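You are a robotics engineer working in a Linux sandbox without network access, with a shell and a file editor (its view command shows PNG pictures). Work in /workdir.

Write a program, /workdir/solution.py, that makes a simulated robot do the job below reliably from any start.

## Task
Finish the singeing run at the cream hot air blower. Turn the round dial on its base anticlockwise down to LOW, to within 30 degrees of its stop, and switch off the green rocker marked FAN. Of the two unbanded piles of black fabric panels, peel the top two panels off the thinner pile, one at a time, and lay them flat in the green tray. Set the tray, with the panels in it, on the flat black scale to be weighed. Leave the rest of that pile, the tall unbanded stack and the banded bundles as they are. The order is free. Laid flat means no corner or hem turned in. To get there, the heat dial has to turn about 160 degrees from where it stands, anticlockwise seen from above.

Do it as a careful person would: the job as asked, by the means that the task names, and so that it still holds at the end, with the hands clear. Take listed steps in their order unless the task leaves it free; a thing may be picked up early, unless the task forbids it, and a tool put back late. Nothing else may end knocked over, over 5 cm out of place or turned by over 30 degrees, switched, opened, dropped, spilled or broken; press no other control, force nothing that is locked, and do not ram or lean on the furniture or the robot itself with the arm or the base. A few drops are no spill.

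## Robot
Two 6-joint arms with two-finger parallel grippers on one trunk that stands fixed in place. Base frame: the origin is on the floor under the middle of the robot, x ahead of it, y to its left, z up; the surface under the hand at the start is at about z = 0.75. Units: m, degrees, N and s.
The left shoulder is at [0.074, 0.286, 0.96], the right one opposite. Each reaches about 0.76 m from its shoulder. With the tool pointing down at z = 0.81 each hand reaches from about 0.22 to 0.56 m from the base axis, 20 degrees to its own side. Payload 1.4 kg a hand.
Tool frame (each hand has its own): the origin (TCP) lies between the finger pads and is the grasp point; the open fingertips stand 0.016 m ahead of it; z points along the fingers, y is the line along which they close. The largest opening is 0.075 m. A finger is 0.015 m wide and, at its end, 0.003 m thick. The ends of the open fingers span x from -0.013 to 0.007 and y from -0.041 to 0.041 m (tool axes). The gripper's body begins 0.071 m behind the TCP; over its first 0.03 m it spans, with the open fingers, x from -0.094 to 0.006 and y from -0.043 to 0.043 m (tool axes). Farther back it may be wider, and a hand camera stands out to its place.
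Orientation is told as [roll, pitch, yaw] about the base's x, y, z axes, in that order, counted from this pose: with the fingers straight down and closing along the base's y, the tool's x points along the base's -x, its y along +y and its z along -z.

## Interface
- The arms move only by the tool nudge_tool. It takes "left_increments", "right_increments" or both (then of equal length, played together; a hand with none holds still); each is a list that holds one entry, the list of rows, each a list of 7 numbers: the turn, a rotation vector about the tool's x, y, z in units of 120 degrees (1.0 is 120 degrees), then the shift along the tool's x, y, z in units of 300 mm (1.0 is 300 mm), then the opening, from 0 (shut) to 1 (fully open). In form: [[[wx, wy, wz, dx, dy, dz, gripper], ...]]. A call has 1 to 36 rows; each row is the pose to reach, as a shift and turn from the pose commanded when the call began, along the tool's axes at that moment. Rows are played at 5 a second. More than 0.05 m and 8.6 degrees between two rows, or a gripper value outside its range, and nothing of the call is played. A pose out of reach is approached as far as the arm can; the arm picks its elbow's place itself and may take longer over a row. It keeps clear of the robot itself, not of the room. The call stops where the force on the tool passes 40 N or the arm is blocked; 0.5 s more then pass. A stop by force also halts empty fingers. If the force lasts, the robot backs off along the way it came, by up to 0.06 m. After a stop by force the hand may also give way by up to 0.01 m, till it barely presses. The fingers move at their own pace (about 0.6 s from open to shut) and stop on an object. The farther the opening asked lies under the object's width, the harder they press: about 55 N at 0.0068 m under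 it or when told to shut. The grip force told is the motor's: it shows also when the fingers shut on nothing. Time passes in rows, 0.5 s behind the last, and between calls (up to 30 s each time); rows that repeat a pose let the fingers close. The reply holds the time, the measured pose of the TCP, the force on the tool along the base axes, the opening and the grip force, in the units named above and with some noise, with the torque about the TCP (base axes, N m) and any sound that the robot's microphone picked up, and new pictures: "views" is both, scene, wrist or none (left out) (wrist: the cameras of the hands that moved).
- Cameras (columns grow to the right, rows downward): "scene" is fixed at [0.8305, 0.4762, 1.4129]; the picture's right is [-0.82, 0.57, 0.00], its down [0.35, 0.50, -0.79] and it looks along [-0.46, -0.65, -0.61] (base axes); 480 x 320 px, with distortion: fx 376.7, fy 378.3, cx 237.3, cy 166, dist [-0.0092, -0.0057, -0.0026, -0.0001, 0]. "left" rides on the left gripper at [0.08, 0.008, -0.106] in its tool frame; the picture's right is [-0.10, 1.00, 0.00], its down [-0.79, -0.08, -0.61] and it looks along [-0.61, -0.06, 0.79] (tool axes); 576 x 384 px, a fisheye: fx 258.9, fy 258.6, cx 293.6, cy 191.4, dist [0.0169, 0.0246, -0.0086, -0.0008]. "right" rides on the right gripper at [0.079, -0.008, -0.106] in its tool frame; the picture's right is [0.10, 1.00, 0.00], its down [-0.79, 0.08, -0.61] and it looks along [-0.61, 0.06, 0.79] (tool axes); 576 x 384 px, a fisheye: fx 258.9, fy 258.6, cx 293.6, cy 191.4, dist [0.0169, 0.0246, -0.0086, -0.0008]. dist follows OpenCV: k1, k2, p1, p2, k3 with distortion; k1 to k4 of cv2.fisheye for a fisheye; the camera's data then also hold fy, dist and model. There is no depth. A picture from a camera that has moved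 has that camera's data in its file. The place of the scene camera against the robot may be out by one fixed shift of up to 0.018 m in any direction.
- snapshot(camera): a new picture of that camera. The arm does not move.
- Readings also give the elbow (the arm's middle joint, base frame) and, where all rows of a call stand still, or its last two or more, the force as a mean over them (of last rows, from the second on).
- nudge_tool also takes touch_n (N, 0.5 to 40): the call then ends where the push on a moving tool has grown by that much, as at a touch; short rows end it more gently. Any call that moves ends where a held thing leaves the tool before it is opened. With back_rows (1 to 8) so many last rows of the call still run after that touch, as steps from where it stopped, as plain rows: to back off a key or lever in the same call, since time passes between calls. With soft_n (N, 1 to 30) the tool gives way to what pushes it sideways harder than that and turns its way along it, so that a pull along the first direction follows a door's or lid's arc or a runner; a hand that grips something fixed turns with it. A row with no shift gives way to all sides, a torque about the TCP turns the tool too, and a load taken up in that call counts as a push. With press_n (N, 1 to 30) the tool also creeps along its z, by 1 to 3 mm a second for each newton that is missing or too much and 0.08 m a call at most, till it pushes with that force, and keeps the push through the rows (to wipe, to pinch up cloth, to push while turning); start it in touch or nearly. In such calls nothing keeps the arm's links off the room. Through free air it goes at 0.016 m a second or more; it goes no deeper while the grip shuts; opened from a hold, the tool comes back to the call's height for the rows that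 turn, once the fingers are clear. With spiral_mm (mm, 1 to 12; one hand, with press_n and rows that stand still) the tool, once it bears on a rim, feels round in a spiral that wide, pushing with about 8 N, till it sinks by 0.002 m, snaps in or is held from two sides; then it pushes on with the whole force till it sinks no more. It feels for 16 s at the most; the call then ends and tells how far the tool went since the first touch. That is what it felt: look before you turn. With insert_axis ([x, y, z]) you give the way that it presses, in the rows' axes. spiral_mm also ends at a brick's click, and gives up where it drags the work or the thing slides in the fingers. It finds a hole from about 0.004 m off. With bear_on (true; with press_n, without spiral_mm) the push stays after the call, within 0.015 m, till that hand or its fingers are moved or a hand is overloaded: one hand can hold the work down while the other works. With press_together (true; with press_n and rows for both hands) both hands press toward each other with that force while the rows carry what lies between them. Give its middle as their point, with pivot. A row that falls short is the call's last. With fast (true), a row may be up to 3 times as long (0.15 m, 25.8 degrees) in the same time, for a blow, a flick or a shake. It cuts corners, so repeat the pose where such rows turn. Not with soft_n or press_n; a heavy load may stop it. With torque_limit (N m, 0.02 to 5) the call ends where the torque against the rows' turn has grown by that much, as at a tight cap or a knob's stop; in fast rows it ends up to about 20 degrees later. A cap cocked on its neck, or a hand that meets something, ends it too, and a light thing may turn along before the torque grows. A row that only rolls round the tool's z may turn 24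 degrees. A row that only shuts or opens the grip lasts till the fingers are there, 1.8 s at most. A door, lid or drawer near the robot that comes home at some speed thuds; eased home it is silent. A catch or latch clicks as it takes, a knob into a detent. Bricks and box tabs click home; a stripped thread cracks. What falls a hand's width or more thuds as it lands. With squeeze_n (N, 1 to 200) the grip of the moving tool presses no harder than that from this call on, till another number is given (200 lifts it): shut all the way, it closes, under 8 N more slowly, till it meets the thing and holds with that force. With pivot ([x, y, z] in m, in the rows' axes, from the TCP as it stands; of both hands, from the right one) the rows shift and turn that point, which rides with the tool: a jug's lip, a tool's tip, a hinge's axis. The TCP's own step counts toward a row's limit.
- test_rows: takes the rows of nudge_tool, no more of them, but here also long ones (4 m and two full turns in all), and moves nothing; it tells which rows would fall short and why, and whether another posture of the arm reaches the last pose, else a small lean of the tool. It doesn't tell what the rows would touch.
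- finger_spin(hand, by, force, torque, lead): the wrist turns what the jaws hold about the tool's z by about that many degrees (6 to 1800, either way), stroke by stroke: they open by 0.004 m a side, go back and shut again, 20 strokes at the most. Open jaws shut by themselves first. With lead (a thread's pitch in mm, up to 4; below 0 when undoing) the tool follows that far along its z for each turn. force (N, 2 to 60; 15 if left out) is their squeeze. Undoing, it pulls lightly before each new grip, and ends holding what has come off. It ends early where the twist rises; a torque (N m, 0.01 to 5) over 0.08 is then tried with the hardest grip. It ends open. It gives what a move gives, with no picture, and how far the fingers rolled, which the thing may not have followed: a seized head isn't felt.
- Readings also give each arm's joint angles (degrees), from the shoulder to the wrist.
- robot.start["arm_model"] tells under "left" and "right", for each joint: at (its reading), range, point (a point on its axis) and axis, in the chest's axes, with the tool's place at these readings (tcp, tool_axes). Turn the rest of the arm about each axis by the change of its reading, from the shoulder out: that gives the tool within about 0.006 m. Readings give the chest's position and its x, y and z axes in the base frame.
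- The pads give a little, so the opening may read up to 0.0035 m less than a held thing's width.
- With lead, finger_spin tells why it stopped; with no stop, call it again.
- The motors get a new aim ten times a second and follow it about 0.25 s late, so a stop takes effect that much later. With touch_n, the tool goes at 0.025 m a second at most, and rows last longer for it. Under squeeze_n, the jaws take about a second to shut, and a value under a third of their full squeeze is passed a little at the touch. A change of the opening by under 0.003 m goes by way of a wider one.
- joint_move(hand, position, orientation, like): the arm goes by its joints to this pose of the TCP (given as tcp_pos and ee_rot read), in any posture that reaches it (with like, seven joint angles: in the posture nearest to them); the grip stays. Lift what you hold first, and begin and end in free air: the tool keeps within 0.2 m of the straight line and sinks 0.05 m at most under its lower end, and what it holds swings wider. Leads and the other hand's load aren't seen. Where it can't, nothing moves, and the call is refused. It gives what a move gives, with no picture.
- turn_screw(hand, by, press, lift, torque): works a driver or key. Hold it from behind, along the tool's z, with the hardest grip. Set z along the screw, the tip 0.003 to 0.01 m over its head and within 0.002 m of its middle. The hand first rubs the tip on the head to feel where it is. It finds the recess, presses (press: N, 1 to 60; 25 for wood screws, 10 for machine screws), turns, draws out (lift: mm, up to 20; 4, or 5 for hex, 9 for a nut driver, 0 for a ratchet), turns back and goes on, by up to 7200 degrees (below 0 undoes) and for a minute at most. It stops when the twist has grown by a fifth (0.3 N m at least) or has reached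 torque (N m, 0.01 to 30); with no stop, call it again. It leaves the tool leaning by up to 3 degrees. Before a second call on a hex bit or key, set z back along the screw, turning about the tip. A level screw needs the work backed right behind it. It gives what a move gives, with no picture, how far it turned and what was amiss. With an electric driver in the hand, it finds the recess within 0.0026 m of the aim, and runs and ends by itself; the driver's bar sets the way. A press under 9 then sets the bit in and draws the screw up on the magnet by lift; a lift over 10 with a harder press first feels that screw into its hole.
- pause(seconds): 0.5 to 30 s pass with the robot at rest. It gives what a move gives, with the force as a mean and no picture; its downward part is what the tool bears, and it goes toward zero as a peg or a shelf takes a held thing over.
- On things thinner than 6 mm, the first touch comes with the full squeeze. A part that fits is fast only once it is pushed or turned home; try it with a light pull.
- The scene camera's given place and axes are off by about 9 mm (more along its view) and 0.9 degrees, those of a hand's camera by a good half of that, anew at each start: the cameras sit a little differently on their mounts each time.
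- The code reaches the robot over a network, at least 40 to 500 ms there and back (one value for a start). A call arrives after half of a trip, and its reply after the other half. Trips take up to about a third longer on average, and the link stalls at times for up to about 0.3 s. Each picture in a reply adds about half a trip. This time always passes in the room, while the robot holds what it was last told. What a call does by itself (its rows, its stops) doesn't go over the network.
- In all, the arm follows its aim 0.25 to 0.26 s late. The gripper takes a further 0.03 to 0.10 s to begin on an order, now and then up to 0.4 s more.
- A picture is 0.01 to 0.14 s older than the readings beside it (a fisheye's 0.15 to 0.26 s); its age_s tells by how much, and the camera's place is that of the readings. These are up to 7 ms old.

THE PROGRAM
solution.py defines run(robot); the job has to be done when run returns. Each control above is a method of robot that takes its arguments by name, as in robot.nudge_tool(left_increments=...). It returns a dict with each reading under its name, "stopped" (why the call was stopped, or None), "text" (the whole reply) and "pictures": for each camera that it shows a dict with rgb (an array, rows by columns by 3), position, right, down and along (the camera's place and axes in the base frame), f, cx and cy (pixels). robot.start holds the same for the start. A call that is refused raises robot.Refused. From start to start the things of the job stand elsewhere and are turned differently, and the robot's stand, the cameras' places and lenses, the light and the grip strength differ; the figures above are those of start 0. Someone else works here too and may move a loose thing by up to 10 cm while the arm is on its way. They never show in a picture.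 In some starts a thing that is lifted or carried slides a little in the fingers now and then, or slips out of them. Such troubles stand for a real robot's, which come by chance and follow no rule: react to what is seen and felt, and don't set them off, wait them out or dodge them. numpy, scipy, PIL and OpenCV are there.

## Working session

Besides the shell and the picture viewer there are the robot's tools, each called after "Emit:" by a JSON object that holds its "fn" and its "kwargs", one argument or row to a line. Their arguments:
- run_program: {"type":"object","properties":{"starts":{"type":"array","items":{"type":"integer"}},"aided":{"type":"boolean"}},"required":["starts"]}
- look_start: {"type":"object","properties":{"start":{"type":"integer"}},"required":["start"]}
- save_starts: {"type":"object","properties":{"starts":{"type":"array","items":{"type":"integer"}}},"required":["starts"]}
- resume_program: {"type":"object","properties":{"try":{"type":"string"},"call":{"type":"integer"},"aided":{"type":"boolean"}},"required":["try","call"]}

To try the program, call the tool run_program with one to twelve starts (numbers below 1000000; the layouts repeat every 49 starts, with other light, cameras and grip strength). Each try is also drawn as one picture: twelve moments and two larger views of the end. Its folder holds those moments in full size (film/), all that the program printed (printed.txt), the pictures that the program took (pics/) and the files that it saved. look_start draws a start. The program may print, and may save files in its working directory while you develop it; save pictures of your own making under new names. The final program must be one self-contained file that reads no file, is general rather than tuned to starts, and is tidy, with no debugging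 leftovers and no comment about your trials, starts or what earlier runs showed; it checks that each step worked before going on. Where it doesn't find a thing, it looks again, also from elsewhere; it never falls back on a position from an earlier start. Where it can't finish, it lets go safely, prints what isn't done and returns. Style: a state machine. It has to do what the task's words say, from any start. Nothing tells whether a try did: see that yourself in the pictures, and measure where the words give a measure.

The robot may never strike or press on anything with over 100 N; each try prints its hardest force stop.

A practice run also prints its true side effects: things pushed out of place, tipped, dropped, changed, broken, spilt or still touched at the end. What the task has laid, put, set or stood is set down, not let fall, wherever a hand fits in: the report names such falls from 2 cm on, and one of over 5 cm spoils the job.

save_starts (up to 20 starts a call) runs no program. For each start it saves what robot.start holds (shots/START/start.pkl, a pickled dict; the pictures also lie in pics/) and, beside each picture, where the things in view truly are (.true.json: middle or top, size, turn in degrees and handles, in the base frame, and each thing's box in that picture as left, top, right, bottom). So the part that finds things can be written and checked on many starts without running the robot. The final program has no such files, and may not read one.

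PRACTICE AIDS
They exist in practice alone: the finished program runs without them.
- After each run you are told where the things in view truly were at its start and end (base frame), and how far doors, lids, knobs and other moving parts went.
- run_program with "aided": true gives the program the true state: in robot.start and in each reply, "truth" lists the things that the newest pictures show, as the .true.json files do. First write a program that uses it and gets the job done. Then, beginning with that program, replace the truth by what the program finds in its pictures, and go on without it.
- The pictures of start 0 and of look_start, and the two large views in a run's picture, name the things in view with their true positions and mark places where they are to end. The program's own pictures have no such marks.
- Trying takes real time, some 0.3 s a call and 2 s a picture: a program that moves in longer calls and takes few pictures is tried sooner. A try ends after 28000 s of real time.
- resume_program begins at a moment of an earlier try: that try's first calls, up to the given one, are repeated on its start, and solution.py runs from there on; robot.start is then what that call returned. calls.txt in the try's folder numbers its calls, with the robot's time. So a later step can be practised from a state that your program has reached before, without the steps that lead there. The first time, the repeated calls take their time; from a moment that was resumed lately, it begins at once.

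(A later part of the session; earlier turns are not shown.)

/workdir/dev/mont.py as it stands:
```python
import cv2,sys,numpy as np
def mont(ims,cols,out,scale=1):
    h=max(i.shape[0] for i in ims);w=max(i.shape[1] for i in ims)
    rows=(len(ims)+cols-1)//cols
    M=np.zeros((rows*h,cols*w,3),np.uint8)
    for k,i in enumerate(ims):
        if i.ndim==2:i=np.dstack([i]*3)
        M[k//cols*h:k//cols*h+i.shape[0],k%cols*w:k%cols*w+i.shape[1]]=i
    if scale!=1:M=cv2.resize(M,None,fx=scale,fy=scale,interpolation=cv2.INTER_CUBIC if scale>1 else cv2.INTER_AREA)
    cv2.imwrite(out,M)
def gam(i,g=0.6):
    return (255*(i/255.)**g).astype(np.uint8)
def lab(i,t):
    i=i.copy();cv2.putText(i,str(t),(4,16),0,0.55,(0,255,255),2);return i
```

```bash
cd /workdir/dev; cat p5_rig.py p7_bench.py p8_grasps.py
```

```text
# ----------------------------------------------------------------------------
# Moving the hands
# ----------------------------------------------------------------------------

class Rig:
    """The robot's hands and cameras, worked in true (calibrated) poses."""

    def __init__(self, robot):
        self.robot = robot
        self.last = robot.start
        self.errors = {side: np.zeros(15) for side in SIDES}
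        self.aim = {side: self.read(side) for side in SIDES}
        self.opening = {side: min(FULL_GAP, self.gap(side)) for side in SIDES}

    def read(self, side):
        return pose(spin("xyz", self.last[side + "_ee_rot"]) @ FINGERS_DOWN, self.last[side + "_tcp_pos"])

    def tool(self, side):
        """Where the tool is."""
        return true_pose(side, self.read(side), self.errors[side])

    def aimed(self, side):
        """Where the tool was last told to be."""
        return true_pose(side, self.aim[side], self.errors[side])

    def gap(self, side):
        return self.last[side + "_finger_gap"]

    def play(self, paths, **options):
        """Play each hand's list of (pose, finger gap). Returns whether it got through."""
        for first in range(0, max(map(len, paths.values())), 36):
            rows = {}
            for side, path in paths.items():
                origin, steps = inverse(self.aim[side]), []
                for tool, gap in path[first:first + 36]:
                    self.aim[side], self.opening[side] = read_pose(side, tool, self.errors[side]), gap
                    step = origin @ self.aim[side]
                    steps.append(np.r_[np.degrees(rotvec(step)) / 120, step[:3, 3] / 0.3,
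                                       np.clip(gap / FULL_GAP, 0, 1)].tolist())
                rows[side + "_increments"] = [steps]
            self.last = self.robot.nudge_tool(**rows, **options)
            halted = [side for side in paths if self.last["stopped"] or side + " hand out of reach" in self.last["text"]]
            self.aim.update({side: self.read(side) for side in halted})
            if halted:
                return False
        return True

    def follow(self, side, tools, gap=None, **options):
        return self.play({side: [(tool, self.opening[side] if gap is None else gap) for tool in tools]}, **options)

    def move(self, side, *targets, gap=None, pace=0.03, **options):
        """Go in straight lines through the targets."""
        return self.follow(side, straight(self.aimed(side), targets, pace), gap, **options)

    def step(self, side, shift, **options):
        return self.move(side, shifted(self.aimed(side), shift), **options)

    def swing(self, targets):
        """Go by the joints, with open fingers, to each hand's target."""
        arcs = {side: arc(side, self.aimed(side), target) for side, target in targets.items()}
        rows = max(map(len, arcs.values()))
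        return self.play({side: [(tool, FULL_GAP) for tool in tools + tools[-1:] * (rows - len(tools))]
                          for side, tools in arcs.items()})

    def grip(self, side, gap, squeeze=200, rows=3):
        return self.follow(side, [self.aimed(side)] * rows, gap, squeeze_n=squeeze)

    def settle(self, side, target, within=0.0015):
        """Take out what the soft joints leave between the tool and its target; returns the extra shift."""
        for _ in range(7):
            miss = target[:3, 3] - self.tool(side)[:3, 3]
            if np.linalg.norm(miss) < within or apart(self.aimed(side), target)[0] > 0.025:
                break
            self.step(side, miss)
        return self.aimed(side)[:3, 3] - target[:3, 3]

    def look(self, side):
        self.last = self.robot.pause(seconds=0.5)
        return View(self.robot.snapshot(camera=side)["pictures"][side], side, self.read(side), self.errors[side])


# ----------------------------------------------------------------------------
# The workbench: what is known of it, and moving about and looking on it
# ----------------------------------------------------------------------------

# The calibration sweep, high above the table: (swing, distance, height, turn, lean, roll).
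SWEEP = ((-35, 0.30, 1.08, 0, 18, 0), (-28, 0.42, 1.12, 35, 38, -40), (-18, 0.25, 1.10, -40, 30, 20),
         (-10, 0.42, 1.08, 0, 24, 60), (0, 0.30, 1.14, 0, 45, 0), (10, 0.42, 1.08, 0, 24, -60),
         (18, 0.25, 1.10, 40, 30, -20), (28, 0.42, 1.12, -35, 38, 40), (35, 0.30, 1.08, 0, 18, 0))
# Further views, straight down and out to the sides; the right arm takes their mirror image.
WIDER_SWEEP = ((-30, 0.36, 1.08, 0, 3, 0), (0, 0.36, 1.08, 0, 3, 0), (35, 0.34, 1.08, 0, 3, 0),
               (60, 0.33, 1.08, 0, 3, 60), (80, 0.33, 1.08, 0, 3, -60), (100, 0.33, 1.08, 0, 3, 60))
PARKED = {"left": perch("left", 45, 0.26, 1.08, lean=20), "right": perch("right", -45, 0.26, 1.08, lean=20)}

# Each thing's drawing, the height of that face above what it stands on, and the least score that counts.
THINGS = {"blower": (PLATE, 0.035, 0.75), "scale": (SCALE, 0.018, 0.66), "tray": (TRAY, 0.07, 0.7),
          "pile": (QUARTER_CUT, 0.017, 0.44)}
TRAY_DEPTH = 0.066


class Stuck(Exception):
    """A step cannot go on as things stand."""


class Bench:
    def __init__(self, rig):
        self.rig = rig
        self.views = []
        self.places = {}
        self.stacks = []

    def solids(self, without=None):
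        shapes = {"blower": blower_solids, "tray": tray_solids,
                  "dial": lambda top: [cylinder(top, -0.02 * UP, 0 * UP, 0.015)],
                  "pile": stack_solids,
                  "scale": lambda top: [box(top, (0, 0, -0.009), (0.11, 0.085, 0.009))]}
        return (TRUNK + [box(pose(), (0, 0, TABLE_HEIGHT - 0.1), (2, 2, 0.1))]
                + [solid for top in self.stacks for solid in stack_solids(top)]
                + [solid for name, top in self.places.items() if name != without for solid in shapes[name](top)])

    def reaches(self, side, tools):
        return all(reaches(side, tool, self.rig.errors[side]) for tool in tools)

    def room(self, side, tools, gap, tips=True, without=None):
        """How far an arm keeps from everything in these poses; -1 if it does not reach them all."""
        return clearance(side, tools, gap, self.solids(without), tips) if self.reaches(side, tools) else -1

    def go(self, side, target, gap):
        """Take a hand to a pose in free air, with the other one out of its way."""
        self.park(SIDES[side == "left"])
        self._travel(side, target, gap)

    def park(self, side):
        if apart(self.rig.aimed(side), PARKED[side])[0] > 0.04:
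            self._travel(side, PARKED[side], self.rig.opening[side])

    def _travel(self, side, target, gap):
        narrow = min(gap, self.rig.opening[side])
        tools = route(side, self.rig.aimed(side), target, narrow, self.solids())
        if tools is None or not self.rig.play({side: [(tool, narrow) for tool in tools] + [(target, gap)]}):
            raise Stuck(f"the {side} hand did not get through")

    def _sweep(self, rows, mirrored):
        for swing, *rest in rows:
            if not self.rig.swing({"left": perch("left", swing, *rest),
                                   "right": perch("right", -swing if mirrored else swing, *rest)}):
                raise Stuck("the hands could not look round")
            self.views += [self.rig.look(side) for side in SIDES]

    def survey(self):
        """Look round from high up and calibrate both arms by the pictures; the second time, look wider."""
        for side in SIDES:
            start = self.rig.aimed(side)[:3, 3]
            out = (start - SHOULDER[side]) * [1, 1, 0]
            if start[2] < 0.97:
                self.rig.step(side, max(0, 0.25 / np.linalg.norm(out) - 1) * out + 0.03 * UP)
                self.rig.step(side, (0.97 - start[2]) * UP)
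        if len(self.views) < 2 * len(SWEEP):
            self._sweep(SWEEP, mirrored=False)
        else:
            self._sweep(WIDER_SWEEP, mirrored=True)
        agreeing, cloud = calibrate(self.views, self.rig.errors)
        if min(agreeing.values()) < 250 or len(cloud) < 80:
            raise Stuck("the pictures do not tell where the hands are")

    def take_stock(self):
        """Find the things of the job, and the piles around them, in the survey's pictures."""
        slices = Slices(self.views, TABLE_HEIGHT + np.arange(0.007, 0.08, 0.01))
        piles = [refine(self.views, cut, found.frame, LIFTS, range(-4, 5, 2), step=0.002)
                 for cut, count in ((QUARTER_CUT, 6), (COLLAR_CUT, 1)) for found in slices.find(cut, count)]
        piles = [found.frame for found in piles if found.score > THINGS["pile"][2]]
        loose = [top for top in piles if top[2, 3] < TABLE_HEIGHT + 0.04 and not is_banded(self.views, top)]
        if loose:
            self.places["pile"] = loose[0]
        self.stacks = [top for top in piles if top is not self.places.get("pile")]
        for name in ("blower", "scale", "tray"):
            drawing, height, least = THINGS[name]
            found = refine(self.views, drawing, slices.find(drawing, 1, TABLE_HEIGHT + height)[0].frame, LIFTS)
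            if found.score > least:
                self.places[name] = found.frame

    def look_at(self, point, distance, from_side=None):
        for side, tool in vantages(point, distance, from_side):
            sight_line = np.linspace(carry(tool, HAND_CAMERA), point, 12)[:-3]
            if self.room(side, [tool], FULL_GAP) > 0.025 and distances(sight_line, self.solids()).min() > 0.015:
                self.go(side, tool, FULL_GAP)
                return self.rig.look(side)
        raise Stuck("no hand can look there")

    def place(self, name):
        if name not in self.places:
            raise Stuck(f"the {name} was not found")
        return self.places[name]

    def track(self, name, views):
        """Bring a thing's place up to date from new pictures. Returns whether they show it."""
        drawing, _, least = THINGS[name]
        last = self.place(name)
        guesses = Slices(views, [last[2, 3]], last[:3, 3], (0.15 + drawing.radius,) * 2).find(drawing, 1)
        found = max((refine(views, drawing, frame) for frame in (last, guesses[0].frame)), key=lambda fit: fit.score)
        if found.score < least or name == "pile" and is_banded(views, found.frame):
            return False
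        self.places[name] = found.frame
        return True

    def inspect(self, name, distance, middle=(0, 0, 0)):
        """Look at a thing afresh, from more sides if need be. Returns the views."""
        views = []
        for from_side, farther in ((None, 0), (100, 0.06), (-100, 0.06), (180, 0.12)):
            views.append(self.look_at(carry(self.place(name), middle), distance + farther, from_side))
            if self.track(name, views):
                return views
        raise Stuck(f"the {name} is not where it was")


# ----------------------------------------------------------------------------
# Choosing a hand and its poses for each piece of work
# ----------------------------------------------------------------------------

FINGERTIPS = np.array([0.0, 0.0, TIP])
PADS = np.array([-0.002, 0.0, 0.007])
PINCH_GAP, TRAY_GAP, DIAL_GAP = 0.056, 0.04, 0.05
CARRY_HEIGHT = 0.17
TRAY_LIFT = 0.016
DIAL_STROKE = 34


def placing(part, point, *angles):
    """The tool's pose that puts a part of the hand at a point; angles as for attitude."""
    axes = attitude(*angles)
    return pose(axes, point - axes @ part)


def raised(side, tool, height):
    """Above a pose, and drawn in towards the shoulder as far as the arm's reach asks."""
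    tool = shifted(tool, height * UP)
    while joints_for(side, tool)[1] > LONGEST_STRETCH - 0.012:
        tool = shifted(tool, -0.005 * towards(bearing(tool[:3, 3] - SHOULDER[side])))
    return tool


def lay_pose(bench, side, panel, pinch, along):
    """The pose in which a hand that pinched a panel so lets it go lengthwise in the tray, or None."""
    floor = bench.place("tray") @ level(0, 0, -TRAY_DEPTH + 0.006, 0)
    spot = carry(inverse(panel) @ pinch, FINGERTIPS) * [1, 1, 0]
    skew, held = bearing(pinch[:3, 1]) - bearing(panel[:3, 1]), np.degrees(np.arccos(-pinch[2, 2]))
    for lean in sorted(range(-10, 41, 5), key=lambda lean: abs(lean - min(held, 20))):
        beds = [floor @ level(0, 0, 0, flip) @ level(along, 0.008, 0, 10) for flip in (0, 180)]
        tools = [placing(FINGERTIPS, carry(bed, spot), bearing(bed[:3, 0]) + skew, lean) for bed in beds]
        for tool in sorted(tools, key=lambda tool: abs(joints_for(side, tool)[0][5])):
            if bench.room(side, [tool, shifted(tool, 0.04 * UP), shifted(tool, CARRY_HEIGHT * UP)],
                          0.045, tips=False) > 0.008:
                return tool
    return None


def plan_pinch(bench, panel, along, depth):
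    """A hand, and its pose with the open fingertips across a panel, as upright as it can be."""
    spot = carry(panel, (along, 0.006, 0))
    options = itertools.product(SIDES, range(5, 50, 3), range(-180, 180, 10))
    for side, lean, skew in sorted(options, key=lambda option: option[1] + 0.5 * abs(wrap(option[2], 180))):
        tool = placing(FINGERTIPS, spot, bearing(panel[:3, 0]) + skew, lean)
        if (abs(wrap(skew, 180)) <= 40 and bench.reaches(side, [shifted(tool, -depth * UP)])
                and bench.room(side, [tool, shifted(tool, 0.02 * UP)], PINCH_GAP, tips=False) > 0.008
                and lay_pose(bench, side, panel, tool, 0) is not None):
            return side, tool
    raise Stuck("no hand can take the panel to the tray")


def tray_ways(start, scale):
    """Ways, as lists of frames of the rim, on which the tray may be carried to above the scale's pan."""
    height = scale[2, 3] + THINGS["tray"][1] + TRAY_LIFT
    first = level(*start[:2, 3], height, bearing(start[:3, 0]))
    x, y, _ = carry(inverse(scale), start[:3, 3])
    turned = bearing(start[:3, 0]) - bearing(scale[:3, 0])
    for yaw in sorted((-90, 90), key=lambda yaw: abs(wrap(yaw - turned))):
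        def over(x, y, yaw=yaw):
            return scale @ level(x, y, height - scale[2, 3], yaw)
        if abs(wrap(yaw - turned)) < 120:
            for vias in ([over(PAN, 0.85 * y)], [over(x, y)], [over(-0.04, y, turned), over(-0.04, y)]):
                yield [first] + straight(first, vias + [over(PAN, 0)], 0.012)


PAN = 0.026
TRAY_SHELL = np.array([point - depth * UP for point in TRAY.rim[::15] for depth in (0, 0.035, 0.07)])


def plan_carry(bench):
    """A hand, its hold on a wall (in the rim's frame), and the tray's way to the scale."""
    start, solids = bench.place("tray"), bench.solids(without="tray")

    def spare(way):
        return min(0.012, distances(np.vstack([carry(rim, TRAY_SHELL) for rim in way[2:]]), solids).min())

    walls = [(0, 0.0835 * sign, 0) for sign in (-1, 1)] + [(0.1285 * sign, 0, 90) for sign in (-1, 1)]
    holds = sorted(itertools.product(walls, (0, 180), range(-20, 41, 5), SIDES),
                   key=lambda hold: abs(hold[2] - 4) + hold[0][2] / 6)
    for way in sorted(tray_ways(start, bench.place("scale")), key=spare, reverse=True):
        rims = [shifted(start, 0.07 * UP), start, *way[::4], shifted(way[-1], -TRAY_LIFT * UP),
                shifted(way[-1], 0.055 * UP)]
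        for (x, y, heading), flip, lean, side in holds:
            hold = pose(attitude(heading + flip, lean), (x, y, -0.026))
            tools = [rim @ hold for rim in rims]
            if bench.room(side, tools, TRAY_GAP, without="tray") > 0.012 and bench.room(side, tools[:2], TRAY_GAP) > 0.008:
                return side, hold, way
    raise Stuck("no hand can carry the tray to the scale")


def plan_stroke(bench):
    """A hand, and its poses through one anticlockwise stroke on the dial, with the most room."""
    knob, yaw = carry(bench.place("dial"), -0.009 * UP), bearing(bench.place("blower")[:3, 0])
    options = []
    for side, lean, first in itertools.product(SIDES, range(30, 46, 5), range(-60, 0, 4)):
        tools = [placing(PADS, knob, yaw + first + turn, lean) for turn in np.linspace(0, DIAL_STROKE, 9)]
        checked = [backed(tool, by) for tool in tools[::4] for by in (0, 0.03)]
        options.append((bench.room(side, checked, DIAL_GAP, tips=False, without="dial"), side, tools))
    room, side, tools = max(options, key=lambda option: option[0])
    if room < 0.005:
        raise Stuck("no hand has room at the dial")
    return side, tools


def backed(tool, by):
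    return shifted(tool, -by * tool[:3, 2])


def plan_press(bench, spot):
    """A hand, and its pose with the shut fingertips on a spot of the control plate, with the most room."""
    yaw = bearing(bench.place("blower")[:3, 0])
    options = []
    for side, turn, lean, roll in itertools.product(SIDES, range(-50, 1, 5), range(35, 61, 5), range(-90, 91, 15)):
        tool = placing(FINGERTIPS, spot, yaw + turn, lean, roll)
        options.append((bench.room(side, [tool, shifted(tool, 0.015 * UP)], 0, tips=False), side, tool))
    room, side, tool = max(options, key=lambda option: option[0])
    if room < 0.005:
        raise Stuck("no hand has room at the rocker")
    return side, tool
```

```bash
cd /workdir/dev; cat devtail.py lib.py ex7.py t11.py show.py
```

```text
# ---- development only ----
import pickle as _pk, sys as _sys
np.set_printoptions(precision=4, suppress=True, linewidth=220)


class Logged:
    def __init__(self, robot):
        self._r = robot; self.start = robot.start; self.Refused = robot.Refused
        self.log = [('start', {}, robot.start)]
        self.truth = robot.start.get('truth')

    def __getattr__(self, name):
        f = getattr(self._r, name)
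        def call(**kw):
            r = f(**kw); self.log.append((name, kw, r)); self.truth = r.get('truth', self.truth)
            odd = {k: v for k, v in r.items() if v and (k in ('stopped', 'sound') or 'reach' in k or 'hear' in k or 'sound' in k)}
            if odd: print('      #', len(self.log) - 1, str(odd)[:260])
            return r
        return call

    def save(self):
        _pk.dump(self.log, open('log.pkl', 'wb'))

    def thing(self, name):
        return [t for t in self.truth or [] if t['name'] == name]


def say(g, s, tag=''):
    L = g.last; E = g.tool(s)
    print(f"{tag} #{len(g.robot.log) - 1} p={E[:3, 3]} err={((E[:3, 3] - g.aimed(s)[:3, 3]) * 1000).round(1)} "
          f"F={L[s + '_force']} gap={L[s + '_finger_gap']} g={L[s + '_grasp_force']}", 'dq', np.degrees(joints_for(s, g.read(s))[0] - joints_for(s, g.aim[s])[0]).round(1))


def panels(r, n=3):
    for t in sorted(r.thing('black quarter panel'), key=lambda t: -t['top_z'])[:n]:
        print('     ', t['centre'], 'top', t['top_z'], 'open', t['lies_open'], 'cz', [c[2] for c in t['own_corners']])


def hide(b):
    """end with pictures of nothing, so that the report is short"""
    b.go('left', PARKED['left'])
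    b.rig.swing({'left': perch('left', 100, .25, 1.3, 0, 90), 'right': perch('right', -115, .25, 1.3, 0, 90)})
    b.rig.look('left'); b.rig.look('right')
import glob,pickle,sys,time,os,json
for _f in sorted(glob.glob('/workdir/dev/p[0-9]_*.py')):exec(compile(open(_f).read(),_f,'exec'))
from mont import mont,gam,lab
np.set_printoptions(precision=3,suppress=True,linewidth=200)
def rd(st,s):return pose(spin('xyz',st[s+'_ee_rot'])@FINGERS_DOWN,st[s+'_tcp_pos'])
def oldviews(run,idx=None):
    L=[e for e in pickle.load(open(f'/workdir/runs/{run}/log.pkl','rb')) if e['cam']!='scene']
    if idx is not None:L=[L[i] for i in idx]
    C={s:np.zeros(15) for s in SIDES}
    V=[View(e['reply']['pictures'][e['cam']],e['cam'],rd(e['state'],e['cam']),C[e['cam']]) for e in L]
    for v,e in zip(V,L):v.truth=e['reply'].get('truth')
    return V,C
def calviews(run):
    V,C=oldviews(run);cams,c=pickle.load(open(f'/workdir/dev/cal_{run}.pkl','rb'))
    for v,T in zip(V,cams):v.camera=T
    return V,c
def mosaic(V,x0,x1,y0,y1,z,res,pw=4):
    xs=np.arange(x1,x0,-res);ys=np.arange(y1,y0,-res)
    G=np.stack(np.broadcast_arrays(xs[:,None],ys[None],z),-1);S=0;W=1e-9
    for v in V:
        uv=v.pixels(G).astype(np.float32);d=v.camera[:3,3]-G;L=np.linalg.norm(d,axis=-1)
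        w=cv2.remap(v.clear,uv,None,cv2.INTER_NEAREST)*(d[...,2]/L**2)**pw
        S=S+w[...,None]*cv2.remap(v.rgb,uv,None,cv2.INTER_CUBIC);W=W+w
    return np.clip(S/W[...,None],0,255).astype(np.uint8)[...,::-1].copy()
def logviews(run,errors=None):
    L=pickle.load(open(f'/workdir/runs/{run}/log.pkl','rb'));V=[];st=L[0][2]
    errors=errors or {s:np.zeros(15) for s in SIDES}
    for k,(n,kw,r) in enumerate(L):
        if 'left_tcp_pos' in r:st=r
        if n=='snapshot':
            c=kw['camera'];p=r['pictures'][c]
            v=View(p) if c=='scene' else View(p,c,rd(st,c),errors[c]);v.truth=r.get('truth');v.call=k;v.state=st;V.append(v)
    return V
SW=['006_start4','010_start1','010_start10','010_start13','012_start15']+[f'011_start{s}' for s in (30,25,40,6,18,28,31)]
def swept(run):
    f=f'/workdir/dev/cache/{run}.pkl';V=logviews(run)[:18]
    if not os.path.exists(f):
        E={s:np.zeros(15) for s in SIDES};n,X=calibrate(V,E);pickle.dump(([v.camera for v in V],E,n,X),open(f,'wb'))
    C,E,n,X=pickle.load(open(f,'rb'))
    for v,c in zip(V,C):v.camera=c
    return V,E,n,X
LAY=pickle.load(open('/workdir/dev/layouts.pkl','rb'))
def true(run):
    L=LAY[(int(run.split('start')[1]) if isinstance(run,str) else run)%49];B=level(*L['dial'],.75,L['yaw'])
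    return dict(blower=B,tray=level(*L['tray'],.75,L['tyaw']),scale=B@level(-.198,.44,0,0),pile=B@level(-.055,.3035,0,-8.2))
def diff(F,T,period=360):return np.r_[((F[:3,3]-T[:3,3])*1000),wrap(bearing(F[:3,0])-bearing(T[:3,0]),period)].round(1)
def wire(v,im,solids,k=1,col=(0,0,255)):
    for inv,h in solids:
        F=inverse(inv)
        if len(h)==2:
            a=np.linspace(0,2*np.pi,40);Ls=[np.c_[0*a+x,h[1]*np.cos(a),h[1]*np.sin(a)] for x in np.linspace(-h[0],h[0],2 if h[0]<.06 else 5)]
        else:
            C=np.array(list(itertools.product((-1,1),repeat=3)))*h;Ls=[np.linspace(p,q,15) for p,q in itertools.combinations(C,2) if (p!=q).sum()==1]
        for l in Ls:cv2.polylines(im,[np.int32(v.pixels(carry(F,l))*k)],False,col)
    return im
def pic(v,k=1,g=.6):return cv2.resize(gam(v.rgb[...,::-1],g),None,fx=k,fy=k,interpolation=cv2.INTER_CUBIC)
def runviews(run):return logviews(run,pickle.load(open(f'/workdir/runs/{run}/errors.pkl','rb')))
class FakeRig:
    errors={s:np.zeros(15) for s in SIDES}
def bench(k):
    T=true(k);b=Bench(FakeRig());B=T['blower']
    T['pile']=B@level(.027,.303,0,-3.5);b.places={n:T[n]@level(0,0,THINGS[n][1],0) for n in THINGS}
    b.stacks=[B@level(.07,.158,.064,0)]+[B@level(.03,y,.077,0) for y in (.437,.557,.68)];b.pile=B@level(.027,.303,.017,-3.5)
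    return b
def run(robot):
    r = Logged(robot); g = Rig(r); b = Bench(g)
    _sys.stdout = open('out.txt', 'w')
    try: job(r, g, b)
    finally: r.save(); _sys.stdout.flush()
def job(r, g, b):
    print(b.sweep(0)); _pk.dump(g.errors, open('errors.pkl', 'wb'))
    for name, (D, h, least) in THINGS.items():
        f = refine(b.views, D, scan(b.views, [D], b.table + h)[0][0].frame)
        if f.score > least: b.places[name] = f.frame
    P = b.places['blower']
    b.stacks = [P @ level(.07, .158, .03, 0)]
    V = [b.look_at(carry(P, (.04, 0, 0)), .22, d) for d in (None, bearing(P[:3, 0]) + 110)]
    P = b.places['blower'] = refine(V, PLATE, P).frame
    print(P[:3, 3], r.thing('heat dial')[0]['pivot'], [v.camera[:3, 3] for v in V])
    knob = carry(P, (0, 0, .012)); PADS = np.array([-.002, 0, .007])
    def holding(h, lean, lift=0):
        R = attitude(h, lean); return pose(R, knob - R @ PADS - lift * R[:, 2])
    span = 40; yaw = bearing(P[:3, 0])
    room, s, lean, h0 = max((b.room(s, [holding(yaw + h + k, lean, u) for k in (0, 20, 40) for u in (0, .025)], .05, False), s, lean, yaw + h) for s in SIDES for lean in (30, 35, 40) for h in range(-60, 0, 5))
    print(room, s, lean, h0 - yaw)
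    b.go(s, holding(h0, lean, .035), .05); say(g, s, 'hover'); o = b.rig.settle(s, holding(h0, lean, .035)); g.look(s)
    g.move(s, shifted(holding(h0, lean), o), pace=.012)
    for k in range(round(160 / span)):
        say(g, s, 'down'); o = g.settle(s, holding(h0, lean)); say(g, s, 'settled')
        g.grip(s, 0, 20); say(g, s, 'grip')
        if k == 0: g.look(s)
        g.follow(s, [shifted(holding(h, lean), o) for h in np.linspace(h0, h0 + span, span // 5)]); say(g, s, 'turned'); print(r.thing('heat dial')[0]['now'], g.last[s + '_ft_torque'])
        g.grip(s, .05, rows=1)
        if k < round(160 / span) - 1: g.follow(s, [shifted(holding(h, lean), o) for h in np.linspace(h0 + span, h0, span // 6)])
    g.move(s, shifted(holding(h0 + span, lean, .035), o)); print(r.thing('heat dial')[0]['now'])
    V = [b.look_at(carry(P, (.04, 0, 0)), .22, d) for d in (None,)]
    spot = carry(P, (.086, .024, .008))
    b.places['dial'] = P @ level(0, 0, .02, 0)
    def pressing(h, lean, lift=0):
        R = attitude(h, *lean); return pose(R, spot - R[:, 2] * TIP + lift * UP)
    room, s, lean, h = max((b.room(s, [pressing(yaw + h, (lean, roll), u) for u in (0, .02)], 0, False), s, (lean, roll), yaw + h) for s in SIDES for lean in range(35, 61, 5) for h in range(-50, 1, 10) for roll in range(-90, 91, 15))
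    print(room, s, lean, h - yaw)
    g.grip(s, 0); b.go(s, pressing(h, lean, .025), 0)
    g.move(s, pressing(h, lean, .01), pace=.008); g.settle(s, pressing(h, lean, .01)); say(g, s, 'hover'); g.look(s)
    for k in range(7):
        g.step(s, -UP * .005); say(g, s, 'press'); print(r.thing('fan switch')[0]['now'])
    g.move(s, pressing(h, lean, .025), pace=.012); g.look(s); b.go(s, PARKED[s])
    V = [b.look_at(carry(P, (.04, 0, 0)), .22, d) for d in (None, bearing(P[:3, 0]) + 110)]
    print(r.test_rows(left_increments=[[[0, 0, 0, 1, 0, 0, 1]]])['text']); hide(b)
from lib import *
def desc(T):return '%4.0f/%3.0f'%(wrap(bearing(T[:3,1])-90),np.degrees(np.arcsin(-T[2,0])))
for k in range(49):
    b=bench(k);o=f'{k:2}';t=time.time()
    try:s,T=plan_pinch(b,b.places['pile'],-.01,.03);o+=f' pinch {s[0]} {desc(T)} lay '+' '.join('None' if (L:=lay_pose(b,s,b.places["pile"],T,a)) is None else desc(L) for a in (-.015,.015))
    except Stuck as e:o+=' '+str(e)
    try:
        s,h,way=plan_carry(b);o+=f' tray {s[0]} {h[:2,3].round(2)} {desc(way[0]@h)} n{len(way)} {distances(np.vstack([carry(r,TRAY_SHELL) for r in way]),b.solids("tray")).min():.3f}';b.places['tray']=shifted(way[-1],-TRAY_LIFT*UP)
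    except Stuck as e:o+=' '+str(e)
    if k in(0,1,2,6,15,22,30):
        P=b.places['blower'];b.places['dial']=P@level(0,0,.02,0);s,T=plan_stroke(b);o+=f' dial {s[0]} {desc(T[0])} {b.room(s,T,DIAL_GAP,False,"dial"):.3f}'
        s,T=plan_press(b,carry(P,(.085,.024,.008)));o+=f' fan {b.room(s,[T],0,False):.3f} {time.time()-t:.1f}s'
    print(o)
import sys,glob
from mont import *
run=sys.argv[1];F=sorted(f for f in glob.glob(f'/workdir/runs/{run}/pics/*.png') if '/000_' not in f)
sel=eval('F'+sys.argv[2]) if len(sys.argv)>2 else F
print(len(F),[f.split('/')[-1][:-4] for f in sel])
mont([lab(gam(cv2.imread(f),.7),f.split('/')[-1][:-4]) for f in sel],int(sys.argv[3]) if len(sys.argv)>3 else 3,'/workdir/view/a.png',float(sys.argv[4]) if len(sys.argv)>4 else .85)
```

View /workdir/start0/pics/000_scene.png

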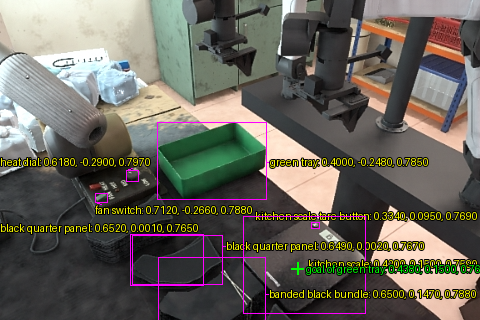

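```bash
cd /workdir/dev; cat ex5.py; cat mont.py; ls ../runs; python3 -c "
import pickle
L=pickle.load(open('layouts.pkl','rb'))
for k in range(49):print(k,L[k])
"; python3 t11.py
```

```text
def run(robot):
    r = Logged(robot); g = Rig(r); V = []
    for row in SWEEP:
        g.swing({s: sweep_pose(s, *row) for s in SIDES}, gap=FULL_GAP)
        V += [g.look(s) for s in SIDES]
    n, X = calibrate(V, g.errors)
    _pk.dump(g.errors, open('errors.pkl', 'wb'))
    g.swing({'left': sweep_pose('left', -20, .38, 1.0, 0, 15, 0), 'right': sweep_pose('right', -20, .22, 1.02, 0, 10, 0)})
    g.look('left')
    import sys; sys.stdout = open('out.txt', 'w')
    try: job(r, g)
    finally: r.save(); sys.stdout.flush()
def job(r, g):
    s = 'left'
    rng = np.random.default_rng(int(r.start['left_tcp_pos'][1] * 1e4))
    def tops(): return sorted(r.thing('black quarter panel'), key=lambda t: -t['centre'][2])
    for k in range(16):
        c = np.array(tops()[0]['own_corners'])
        F = level(*(c[0] + c[1])[:2] / 2, .767, bearing(c[0] - c[1]) - 90)
        u = rng.choice([.04, .06, .08]); gap = rng.choice([.05, .06]); depth = rng.choice([.012, .022, .035]); mode = ['direct', 'sq6', 'grad', 'sq30'][k % 4]
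        p = carry(F, [u, .003 if u < .05 else .006, 0])
        for lean in range(10, 60, 2):
            R = attitude(bearing(F[:3, 0]) - 8, lean); T = pose(R, p - R[:, 2] * TIP)
            if joints_for(s, read_pose(s, shifted(T, UP * .03), g.errors[s]))[1] < .503: break
        if k == 0: g.swing({s: shifted(T, [-.03, 0, .08])})
        g.move(s, shifted(T, UP * .012), gap=gap, hold=1, squeeze_n=200); g.settle(s, shifted(T, UP * .012), .002)
        top = g.aimed(s)
        g.move(s, shifted(top, -UP * (.012 + depth)), pace=.007); p0 = g.tool(s)[:3, 3] - T[:3, 3]; f0 = g.force(s)[2]; t0 = g.last['time_s']
        if mode == 'grad': st = g.play({s: [(g.aimed(s), v) for v in np.linspace(gap, 0, 10)]})
        else: st = g.grip(s, 0, 2, **({} if mode == 'direct' else {'squeeze_n': int(mode[2:])}))
        if st: g.grip(s, 0, 2)
        a = (g.gap(s), g.last[s + '_grasp_force']); p1 = g.tool(s)[:3, 3] - T[:3, 3]; t1 = g.last['time_s']; z1 = tops()[0]['top_z']
        st2 = g.move(s, shifted(top, UP * .04), pace=.012)
        t = tops()
        print(f'{mode:6} u{u} gap{gap} d{depth} l{lean} | {(p0 * 1000).round()} F{f0} {(p1 * 1000).round()} {t1 - t0:.1f}s {a} z{z1} |', g.gap(s), g.last[s + '_grasp_force'], t[0]['top_z'], t[1]['top_z'], 'STOP' * bool(st), 'STOP2' * bool(st2), 'OK' * (t[0]['top_z'] > .79))
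        g.move(s, shifted(top, -UP * .010), pace=.012)
        g.grip(s, gap, 1); g.move(s, shifted(top, UP * .01))
    hide(g); g.look('left'); g.look('right')
import cv2,sys,numpy as np
def mont(ims,cols,out,scale=1):
    h=max(i.shape[0] for i in ims);w=max(i.shape[1] for i in ims)
    rows=(len(ims)+cols-1)//cols
    M=np.zeros((rows*h,cols*w,3),np.uint8)
    for k,i in enumerate(ims):
        if i.ndim==2:i=np.dstack([i]*3)
        M[k//cols*h:k//cols*h+i.shape[0],k%cols*w:k%cols*w+i.shape[1]]=i
    if scale!=1:M=cv2.resize(M,None,fx=scale,fy=scale,interpolation=cv2.INTER_CUBIC if scale>1 else cv2.INTER_AREA)
    cv2.imwrite(out,M)
def gam(i,g=0.6):
    return (255*(i/255.)**g).astype(np.uint8)
def lab(i,t):
    i=i.copy();cv2.putText(i,str(t),(4,16),0,0.55,(0,255,255),2);return i
004_start0
005_start0
005_start1
005_start22
006_start4
007_start4
008_start4
009_start4
010_start1
010_start10
010_start13
011_start15
011_start18
011_start25
011_start28
011_start30
011_start31
011_start40
011_start6
012_start0
012_start15
013_start0
014_start24
0 {'dial': [0.618, -0.29], 'yaw': np.float64(-0.0), 'tray': [0.4, -0.248], 'tyaw': -4.0}
1 {'dial': [0.618, -0.24], 'yaw': np.float64(-0.0), 'tray': [0.395, -0.081], 'tyaw': 62.0}
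2 {'dial': [0.568, -0.29], 'yaw': np.float64(-0.0), 'tray': [0.335, -0.123], 'tyaw': -85.0}
3 {'dial': [0.568, -0.29], 'yaw': np.float64(-0.0), 'tray': [0.365, -0.191], 'tyaw': -97.0}
4 {'dial': [0.568, -0.24], 'yaw': np.float64(-0.0), 'tray': [0.354, -0.059], 'tyaw': -115.0}
5 {'dial': [0.618, -0.24], 'yaw': np.float64(-0.0), 'tray': [0.414, -0.033], 'tyaw': 89.0}
6 {'dial': [0.568, -0.14], 'yaw': np.float64(-0.0), 'tray': [0.318, -0.033], 'tyaw': -92.0}
7 {'dial': [0.568, -0.24], 'yaw': np.float64(-0.0), 'tray': [0.342, -0.192], 'tyaw': 86.0}
8 {'dial': [0.568, -0.14], 'yaw': np.float64(-0.0), 'tray': [0.363, 0.095], 'tyaw': -3.0}
9 {'dial': [0.568, -0.24], 'yaw': np.float64(-0.0), 'tray': [0.343, -0.137], 'tyaw': -115.0}
10 {'dial': [0.568, -0.24], 'yaw': np.float64(-0.0), 'tray': [0.379, -0.14], 'tyaw': 82.0}
11 {'dial': [0.568, -0.29], 'yaw': np.float64(-0.0), 'tray': [0.37, -0.129], 'tyaw': -96.0}
12 {'dial': [0.568, -0.24], 'yaw': np.float64(-0.0), 'tray': [0.365, -0.085], 'tyaw': 76.0}
13 {'dial': [0.568, -0.19], 'yaw': np.float64(-0.0), 'tray': [0.363, -0.014], 'tyaw': -177.0}
14 {'dial': [0.568, -0.29], 'yaw': np.float64(-0.0), 'tray': [0.374, -0.253], 'tyaw': -94.0}
15 {'dial': [0.303, -0.571], 'yaw': np.float64(-45.0), 'tray': [0.316, -0.279], 'tyaw': -26.0}
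16 {'dial': [0.568, -0.19], 'yaw': np.float64(-0.0), 'tray': [0.355, -0.111], 'tyaw': 62.0}
17 {'dial': [0.568, -0.14], 'yaw': np.float64(-0.0), 'tray': [0.354, -0.012], 'tyaw': 100.0}
18 {'dial': [0.568, -0.24], 'yaw': np.float64(-0.0), 'tray': [0.357, -0.162], 'tyaw': 111.0}
19 {'dial': [0.618, -0.24], 'yaw': np.float64(-0.0), 'tray': [0.435, -0.21], 'tyaw': -93.0}
20 {'dial': [0.568, -0.29], 'yaw': np.float64(-0.0), 'tray': [0.361, -0.16], 'tyaw': 80.0}
21 {'dial': [0.568, -0.24], 'yaw': np.float64(-0.0), 'tray': [0.363, -0.198], 'tyaw': 85.0}
22 {'dial': [0.618, -0.19], 'yaw': np.float64(-0.0), 'tray': [0.397, 0.038], 'tyaw': 2.0}
23 {'dial': [0.568, -0.24], 'yaw': np.float64(-0.0), 'tray': [0.344, -0.062], 'tyaw': -84.0}
24 {'dial': [0.618, -0.19], 'yaw': np.float64(-0.0), 'tray': [0.391, -0.01], 'tyaw': 85.0}
25 {'dial': [0.568, -0.24], 'yaw': np.float64(-0.0), 'tray': [0.35, -0.167], 'tyaw': -110.0}
26 {'dial': [0.568, -0.29], 'yaw': np.float64(-0.0), 'tray': [0.347, -0.133], 'tyaw': 120.0}
27 {'dial': [0.618, -0.24], 'yaw': np.float64(-0.0), 'tray': [0.386, -0.148], 'tyaw': -88.0}
28 {'dial': [0.618, -0.24], 'yaw': np.float64(-0.0), 'tray': [0.414, -0.147], 'tyaw': -88.0}
29 {'dial': [0.568, -0.19], 'yaw': np.float64(-0.0), 'tray': [0.356, -0.103], 'tyaw': -99.0}
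30 {'dial': [0.607, 0.267], 'yaw': np.float64(45.0), 'tray': [0.378, 0.194], 'tyaw': -24.0}
31 {'dial': [0.568, -0.19], 'yaw': np.float64(-0.0), 'tray': [0.366, 0.014], 'tyaw': -96.0}
32 {'dial': [0.618, -0.29], 'yaw': np.float64(-0.0), 'tray': [0.382, -0.236], 'tyaw': 104.0}
33 {'dial': [0.568, -0.19], 'yaw': np.float64(-0.0), 'tray': [0.347, -0.173], 'tyaw': -104.0}
34 {'dial': [0.568, -0.29], 'yaw': np.float64(-0.0), 'tray': [0.356, -0.082], 'tyaw': 9.0}
35 {'dial': [0.568, -0.24], 'yaw': np.float64(-0.0), 'tray': [0.36, -0.181], 'tyaw': 103.0}
36 {'dial': [0.568, -0.24], 'yaw': np.float64(-0.0), 'tray': [0.361, -0.099], 'tyaw': 89.0}
37 {'dial': [0.568, -0.24], 'yaw': np.float64(-0.0), 'tray': [0.324, -0.186], 'tyaw': -97.0}
38 {'dial': [0.568, -0.19], 'yaw': np.float64(-0.0), 'tray': [0.341, 0.006], 'tyaw': -77.0}
39 {'dial': [0.618, -0.24], 'yaw': np.float64(-0.0), 'tray': [0.409, -0.047], 'tyaw': -103.0}
40 {'dial': [0.568, -0.29], 'yaw': np.float64(-0.0), 'tray': [0.353, -0.152], 'tyaw': -114.0}
41 {'dial': [0.568, -0.24], 'yaw': np.float64(-0.0), 'tray': [0.338, -0.147], 'tyaw': 84.0}
42 {'dial': [0.618, -0.24], 'yaw': np.float64(-0.0), 'tray': [0.423, -0.032], 'tyaw': -4.0}
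43 {'dial': [0.568, -0.14], 'yaw': np.float64(-0.0), 'tray': [0.367, 0.048], 'tyaw': -88.0}
44 {'dial': [0.568, -0.24], 'yaw': np.float64(-0.0), 'tray': [0.377, -0.121], 'tyaw': 88.0}
45 {'dial': [0.568, -0.24], 'yaw': np.float64(-0.0), 'tray': [0.336, -0.06], 'tyaw': 81.0}
46 {'dial': [0.568, -0.19], 'yaw': np.float64(-0.0), 'tray': [0.346, -0.126], 'tyaw': -68.0}
47 {'dial': [0.568, -0.19], 'yaw': np.float64(-0.0), 'tray': [0.338, 0.02], 'tyaw': 91.0}
48 {'dial': [0.568, -0.24], 'yaw': np.float64(-0.0), 'tray': [0.348, -0.106], 'tyaw': 79.0}
 0 pinch r    6/ 47 lay   16/ 20   16/ 20 tray r [0.   0.08]   -4/ 25 n57 0.016 dial r  -48/ 45 0.022 fan 0.022 1.0s
 1 pinch l   -4/ 35 lay -108/ 30 None tray l [0.   0.08] -118/  5 n27 0.016 dial r  -48/ 45 0.022 fan 0.022 0.8s
 2 pinch l   -4/ 29 lay  -75/ 20  -75/ 20 tray l [ 0.   -0.08]  -85/  5 n28 0.016 dial r  -48/ 45 0.022 fan 0.022 1.0s
 3 pinch l   -4/ 29 lay  -87/ 35 None tray l [ 0.   -0.08]  -97/ 20 n31 0.016
 4 pinch l   -4/ 23 lay -105/ 20 -105/ 20 tray l [ 0.   -0.08] -115/  5 n26 0.016
 5 no hand can take the panel to the tray tray l [0.   0.08]  -91/  5 n22 0.016
 6 pinch l   -4/ 17 lay  -82/ 15  -82/ 15 tray l [ 0.   -0.08]  -92/  5 n33 0.016 dial r  -56/ 45 0.025 fan 0.022 0.9s
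 7 pinch l   -4/ 23 lay  -84/ 30 None tray l [0.   0.08]  -94/ 20 n36 0.016
 8 pinch l   -4/ 17 lay    7/ 15    7/ 15 tray l [ 0.   -0.08]   -3/  5 n35 0.016
 9 pinch l   -4/ 23 lay -105/ 30 None tray l [ 0.   -0.08] -115/  5 n32 0.016
10 pinch l   -4/ 23 lay  -88/ 30 None tray l [0.   0.08]  -98/ 10 n31 0.016
11 pinch l   -4/ 29 lay  -86/ 25 None tray l [ 0.   -0.08]  -96/  5 n26 0.016
12 pinch l   -4/ 23 lay  -94/ 20  -94/ 20 tray l [0.   0.08] -104/  5 n27 0.016
13 pinch l   -4/ 20 lay   13/ 20   13/ 20 tray l [0.13 0.  ]  -87/ 15 n39 0.016
14 pinch r   -4/ 38 lay   96/ 20   96/ 20 tray r [ 0.   -0.08]   86/ 20 n36 0.016
15 pinch r  -48/  5 lay  -16/  5  -16/  5 tray r [0.   0.08]  -26/  5 n32 0.009 dial r  -93/ 45 0.022 fan 0.022 1.1s
16 pinch l   -4/ 20 lay -108/ 25 None tray l [0.   0.08] -118/  5 n33 0.016
17 pinch l   -4/ 17 lay  -70/ 15  -70/ 15 tray l [0.   0.08]  -80/  5 n30 0.016
18 pinch l   -4/ 23 lay  -59/ 25 None tray l [0.   0.08]  -69/ 20 n33 0.016
19 no hand can take the panel to the tray tray l [-0.13  0.  ]   -3/ 25 n37 0.016
20 pinch l   -4/ 29 lay  -90/ 30 None tray l [0.   0.08] -100/ 10 n28 0.016
21 pinch l   -4/ 23 lay  -85/ 35 None tray l [0.   0.08]  -95/ 20 n36 0.016
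22 pinch l  -14/ 29 lay    2/ 20    2/ 20 tray l [-0.13  0.  ]  -88/ 15 n36 0.016 dial r  -48/ 45 0.022 fan 0.022 0.7s
23 pinch l   -4/ 23 lay  -74/ 20  -74/ 20 tray l [ 0.   -0.08]  -84/  5 n26 0.016
24 pinch l  -14/ 29 lay  -95/ 20  -95/ 20 tray l [0.   0.08]  -95/  5 n26 0.016
25 pinch l   -4/ 23 lay -100/ 35 None tray l [ 0.   -0.08] -110/  5 n33 0.016
26 pinch l   -4/ 29 lay  -50/ 20 None tray l [0.   0.08]  -60/ 15 n29 0.016
27 pinch l   -4/ 35 lay  -78/ 30 None tray l [ 0.   -0.08]  -88/ 15 n33 0.016
28 pinch l   -4/ 35 lay  -78/ 35 None tray l [ 0.   -0.08]  -88/ 20 n32 0.016
29 pinch l   -4/ 20 lay  -89/ 20 None tray l [ 0.   -0.08]  -99/  5 n33 0.016
30 pinch l   42/  5 lay  -14/  5  -14/  5 tray l [0.13 0.  ]   66/  5 n31 -0.011 dial l  -15/ 45 0.026 fan 0.026 1.1s
31 pinch l   -4/ 20 lay  -86/ 20  -86/ 20 tray l [ 0.   -0.08]  -96/  5 n22 0.016
32 pinch r    6/ 47 lay  -56/ 20  -56/ 20 tray r [0.   0.08]  104/ 25 n37 0.016
33 pinch l   -4/ 20 lay  -94/ 30 None tray l [ 0.   -0.08] -104/ 10 n38 0.016
34 pinch l  -14/ 29 lay    9/ 20    9/ 20 tray r [0.   0.08]    9/ 20 n35 0.016
35 pinch l   -4/ 23 lay  -67/ 30 None tray l [0.13 0.  ]   13/  5 n34 0.016
36 pinch l   -4/ 23 lay  -81/ 20  -81/ 20 tray l [0.   0.08]  -91/  5 n28 0.016
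37 pinch l   -4/ 23 lay  -87/ 30 None tray l [ 0.   -0.08]  -97/ 15 n37 0.016
38 pinch l   -4/ 20 lay  -67/ 20  -67/ 20 tray l [ 0.   -0.08]  -77/  5 n25 0.016
39 no hand can take the panel to the tray tray l [ 0.   -0.08] -103/  5 n24 0.016
40 pinch l   -4/ 29 lay -104/ 35 None tray l [ 0.   -0.08] -114/  5 n29 0.016
41 pinch l   -4/ 23 lay  -86/ 25 None tray l [0.   0.08]  -96/  5 n33 0.016
42 pinch l   -4/ 35 lay    6/ 20    6/ 20 tray l [ 0.   -0.08]   -4/ 30 n36 0.016
43 pinch l   -4/ 17 lay  -78/ 15  -78/ 15 tray l [ 0.   -0.08]  -88/  5 n23 0.016
44 pinch l   -4/ 23 lay  -82/ 25 None tray l [0.   0.08]  -92/  5 n29 0.016
45 pinch l   -4/ 23 lay  -89/ 20  -89/ 20 tray l [0.   0.08]  -99/  5 n26 0.016
46 pinch l   -4/ 20 lay  -58/ 20 None tray l [ 0.   -0.08]  -68/ 15 n35 0.016
47 pinch l   -4/ 20 lay  -79/ 20  -79/ 20 tray l [0.   0.08]  -89/  5 n24 0.016
48 pinch l   -4/ 23 lay  -91/ 20 None tray l [0.   0.08] -101/  5 n29 0.016
```

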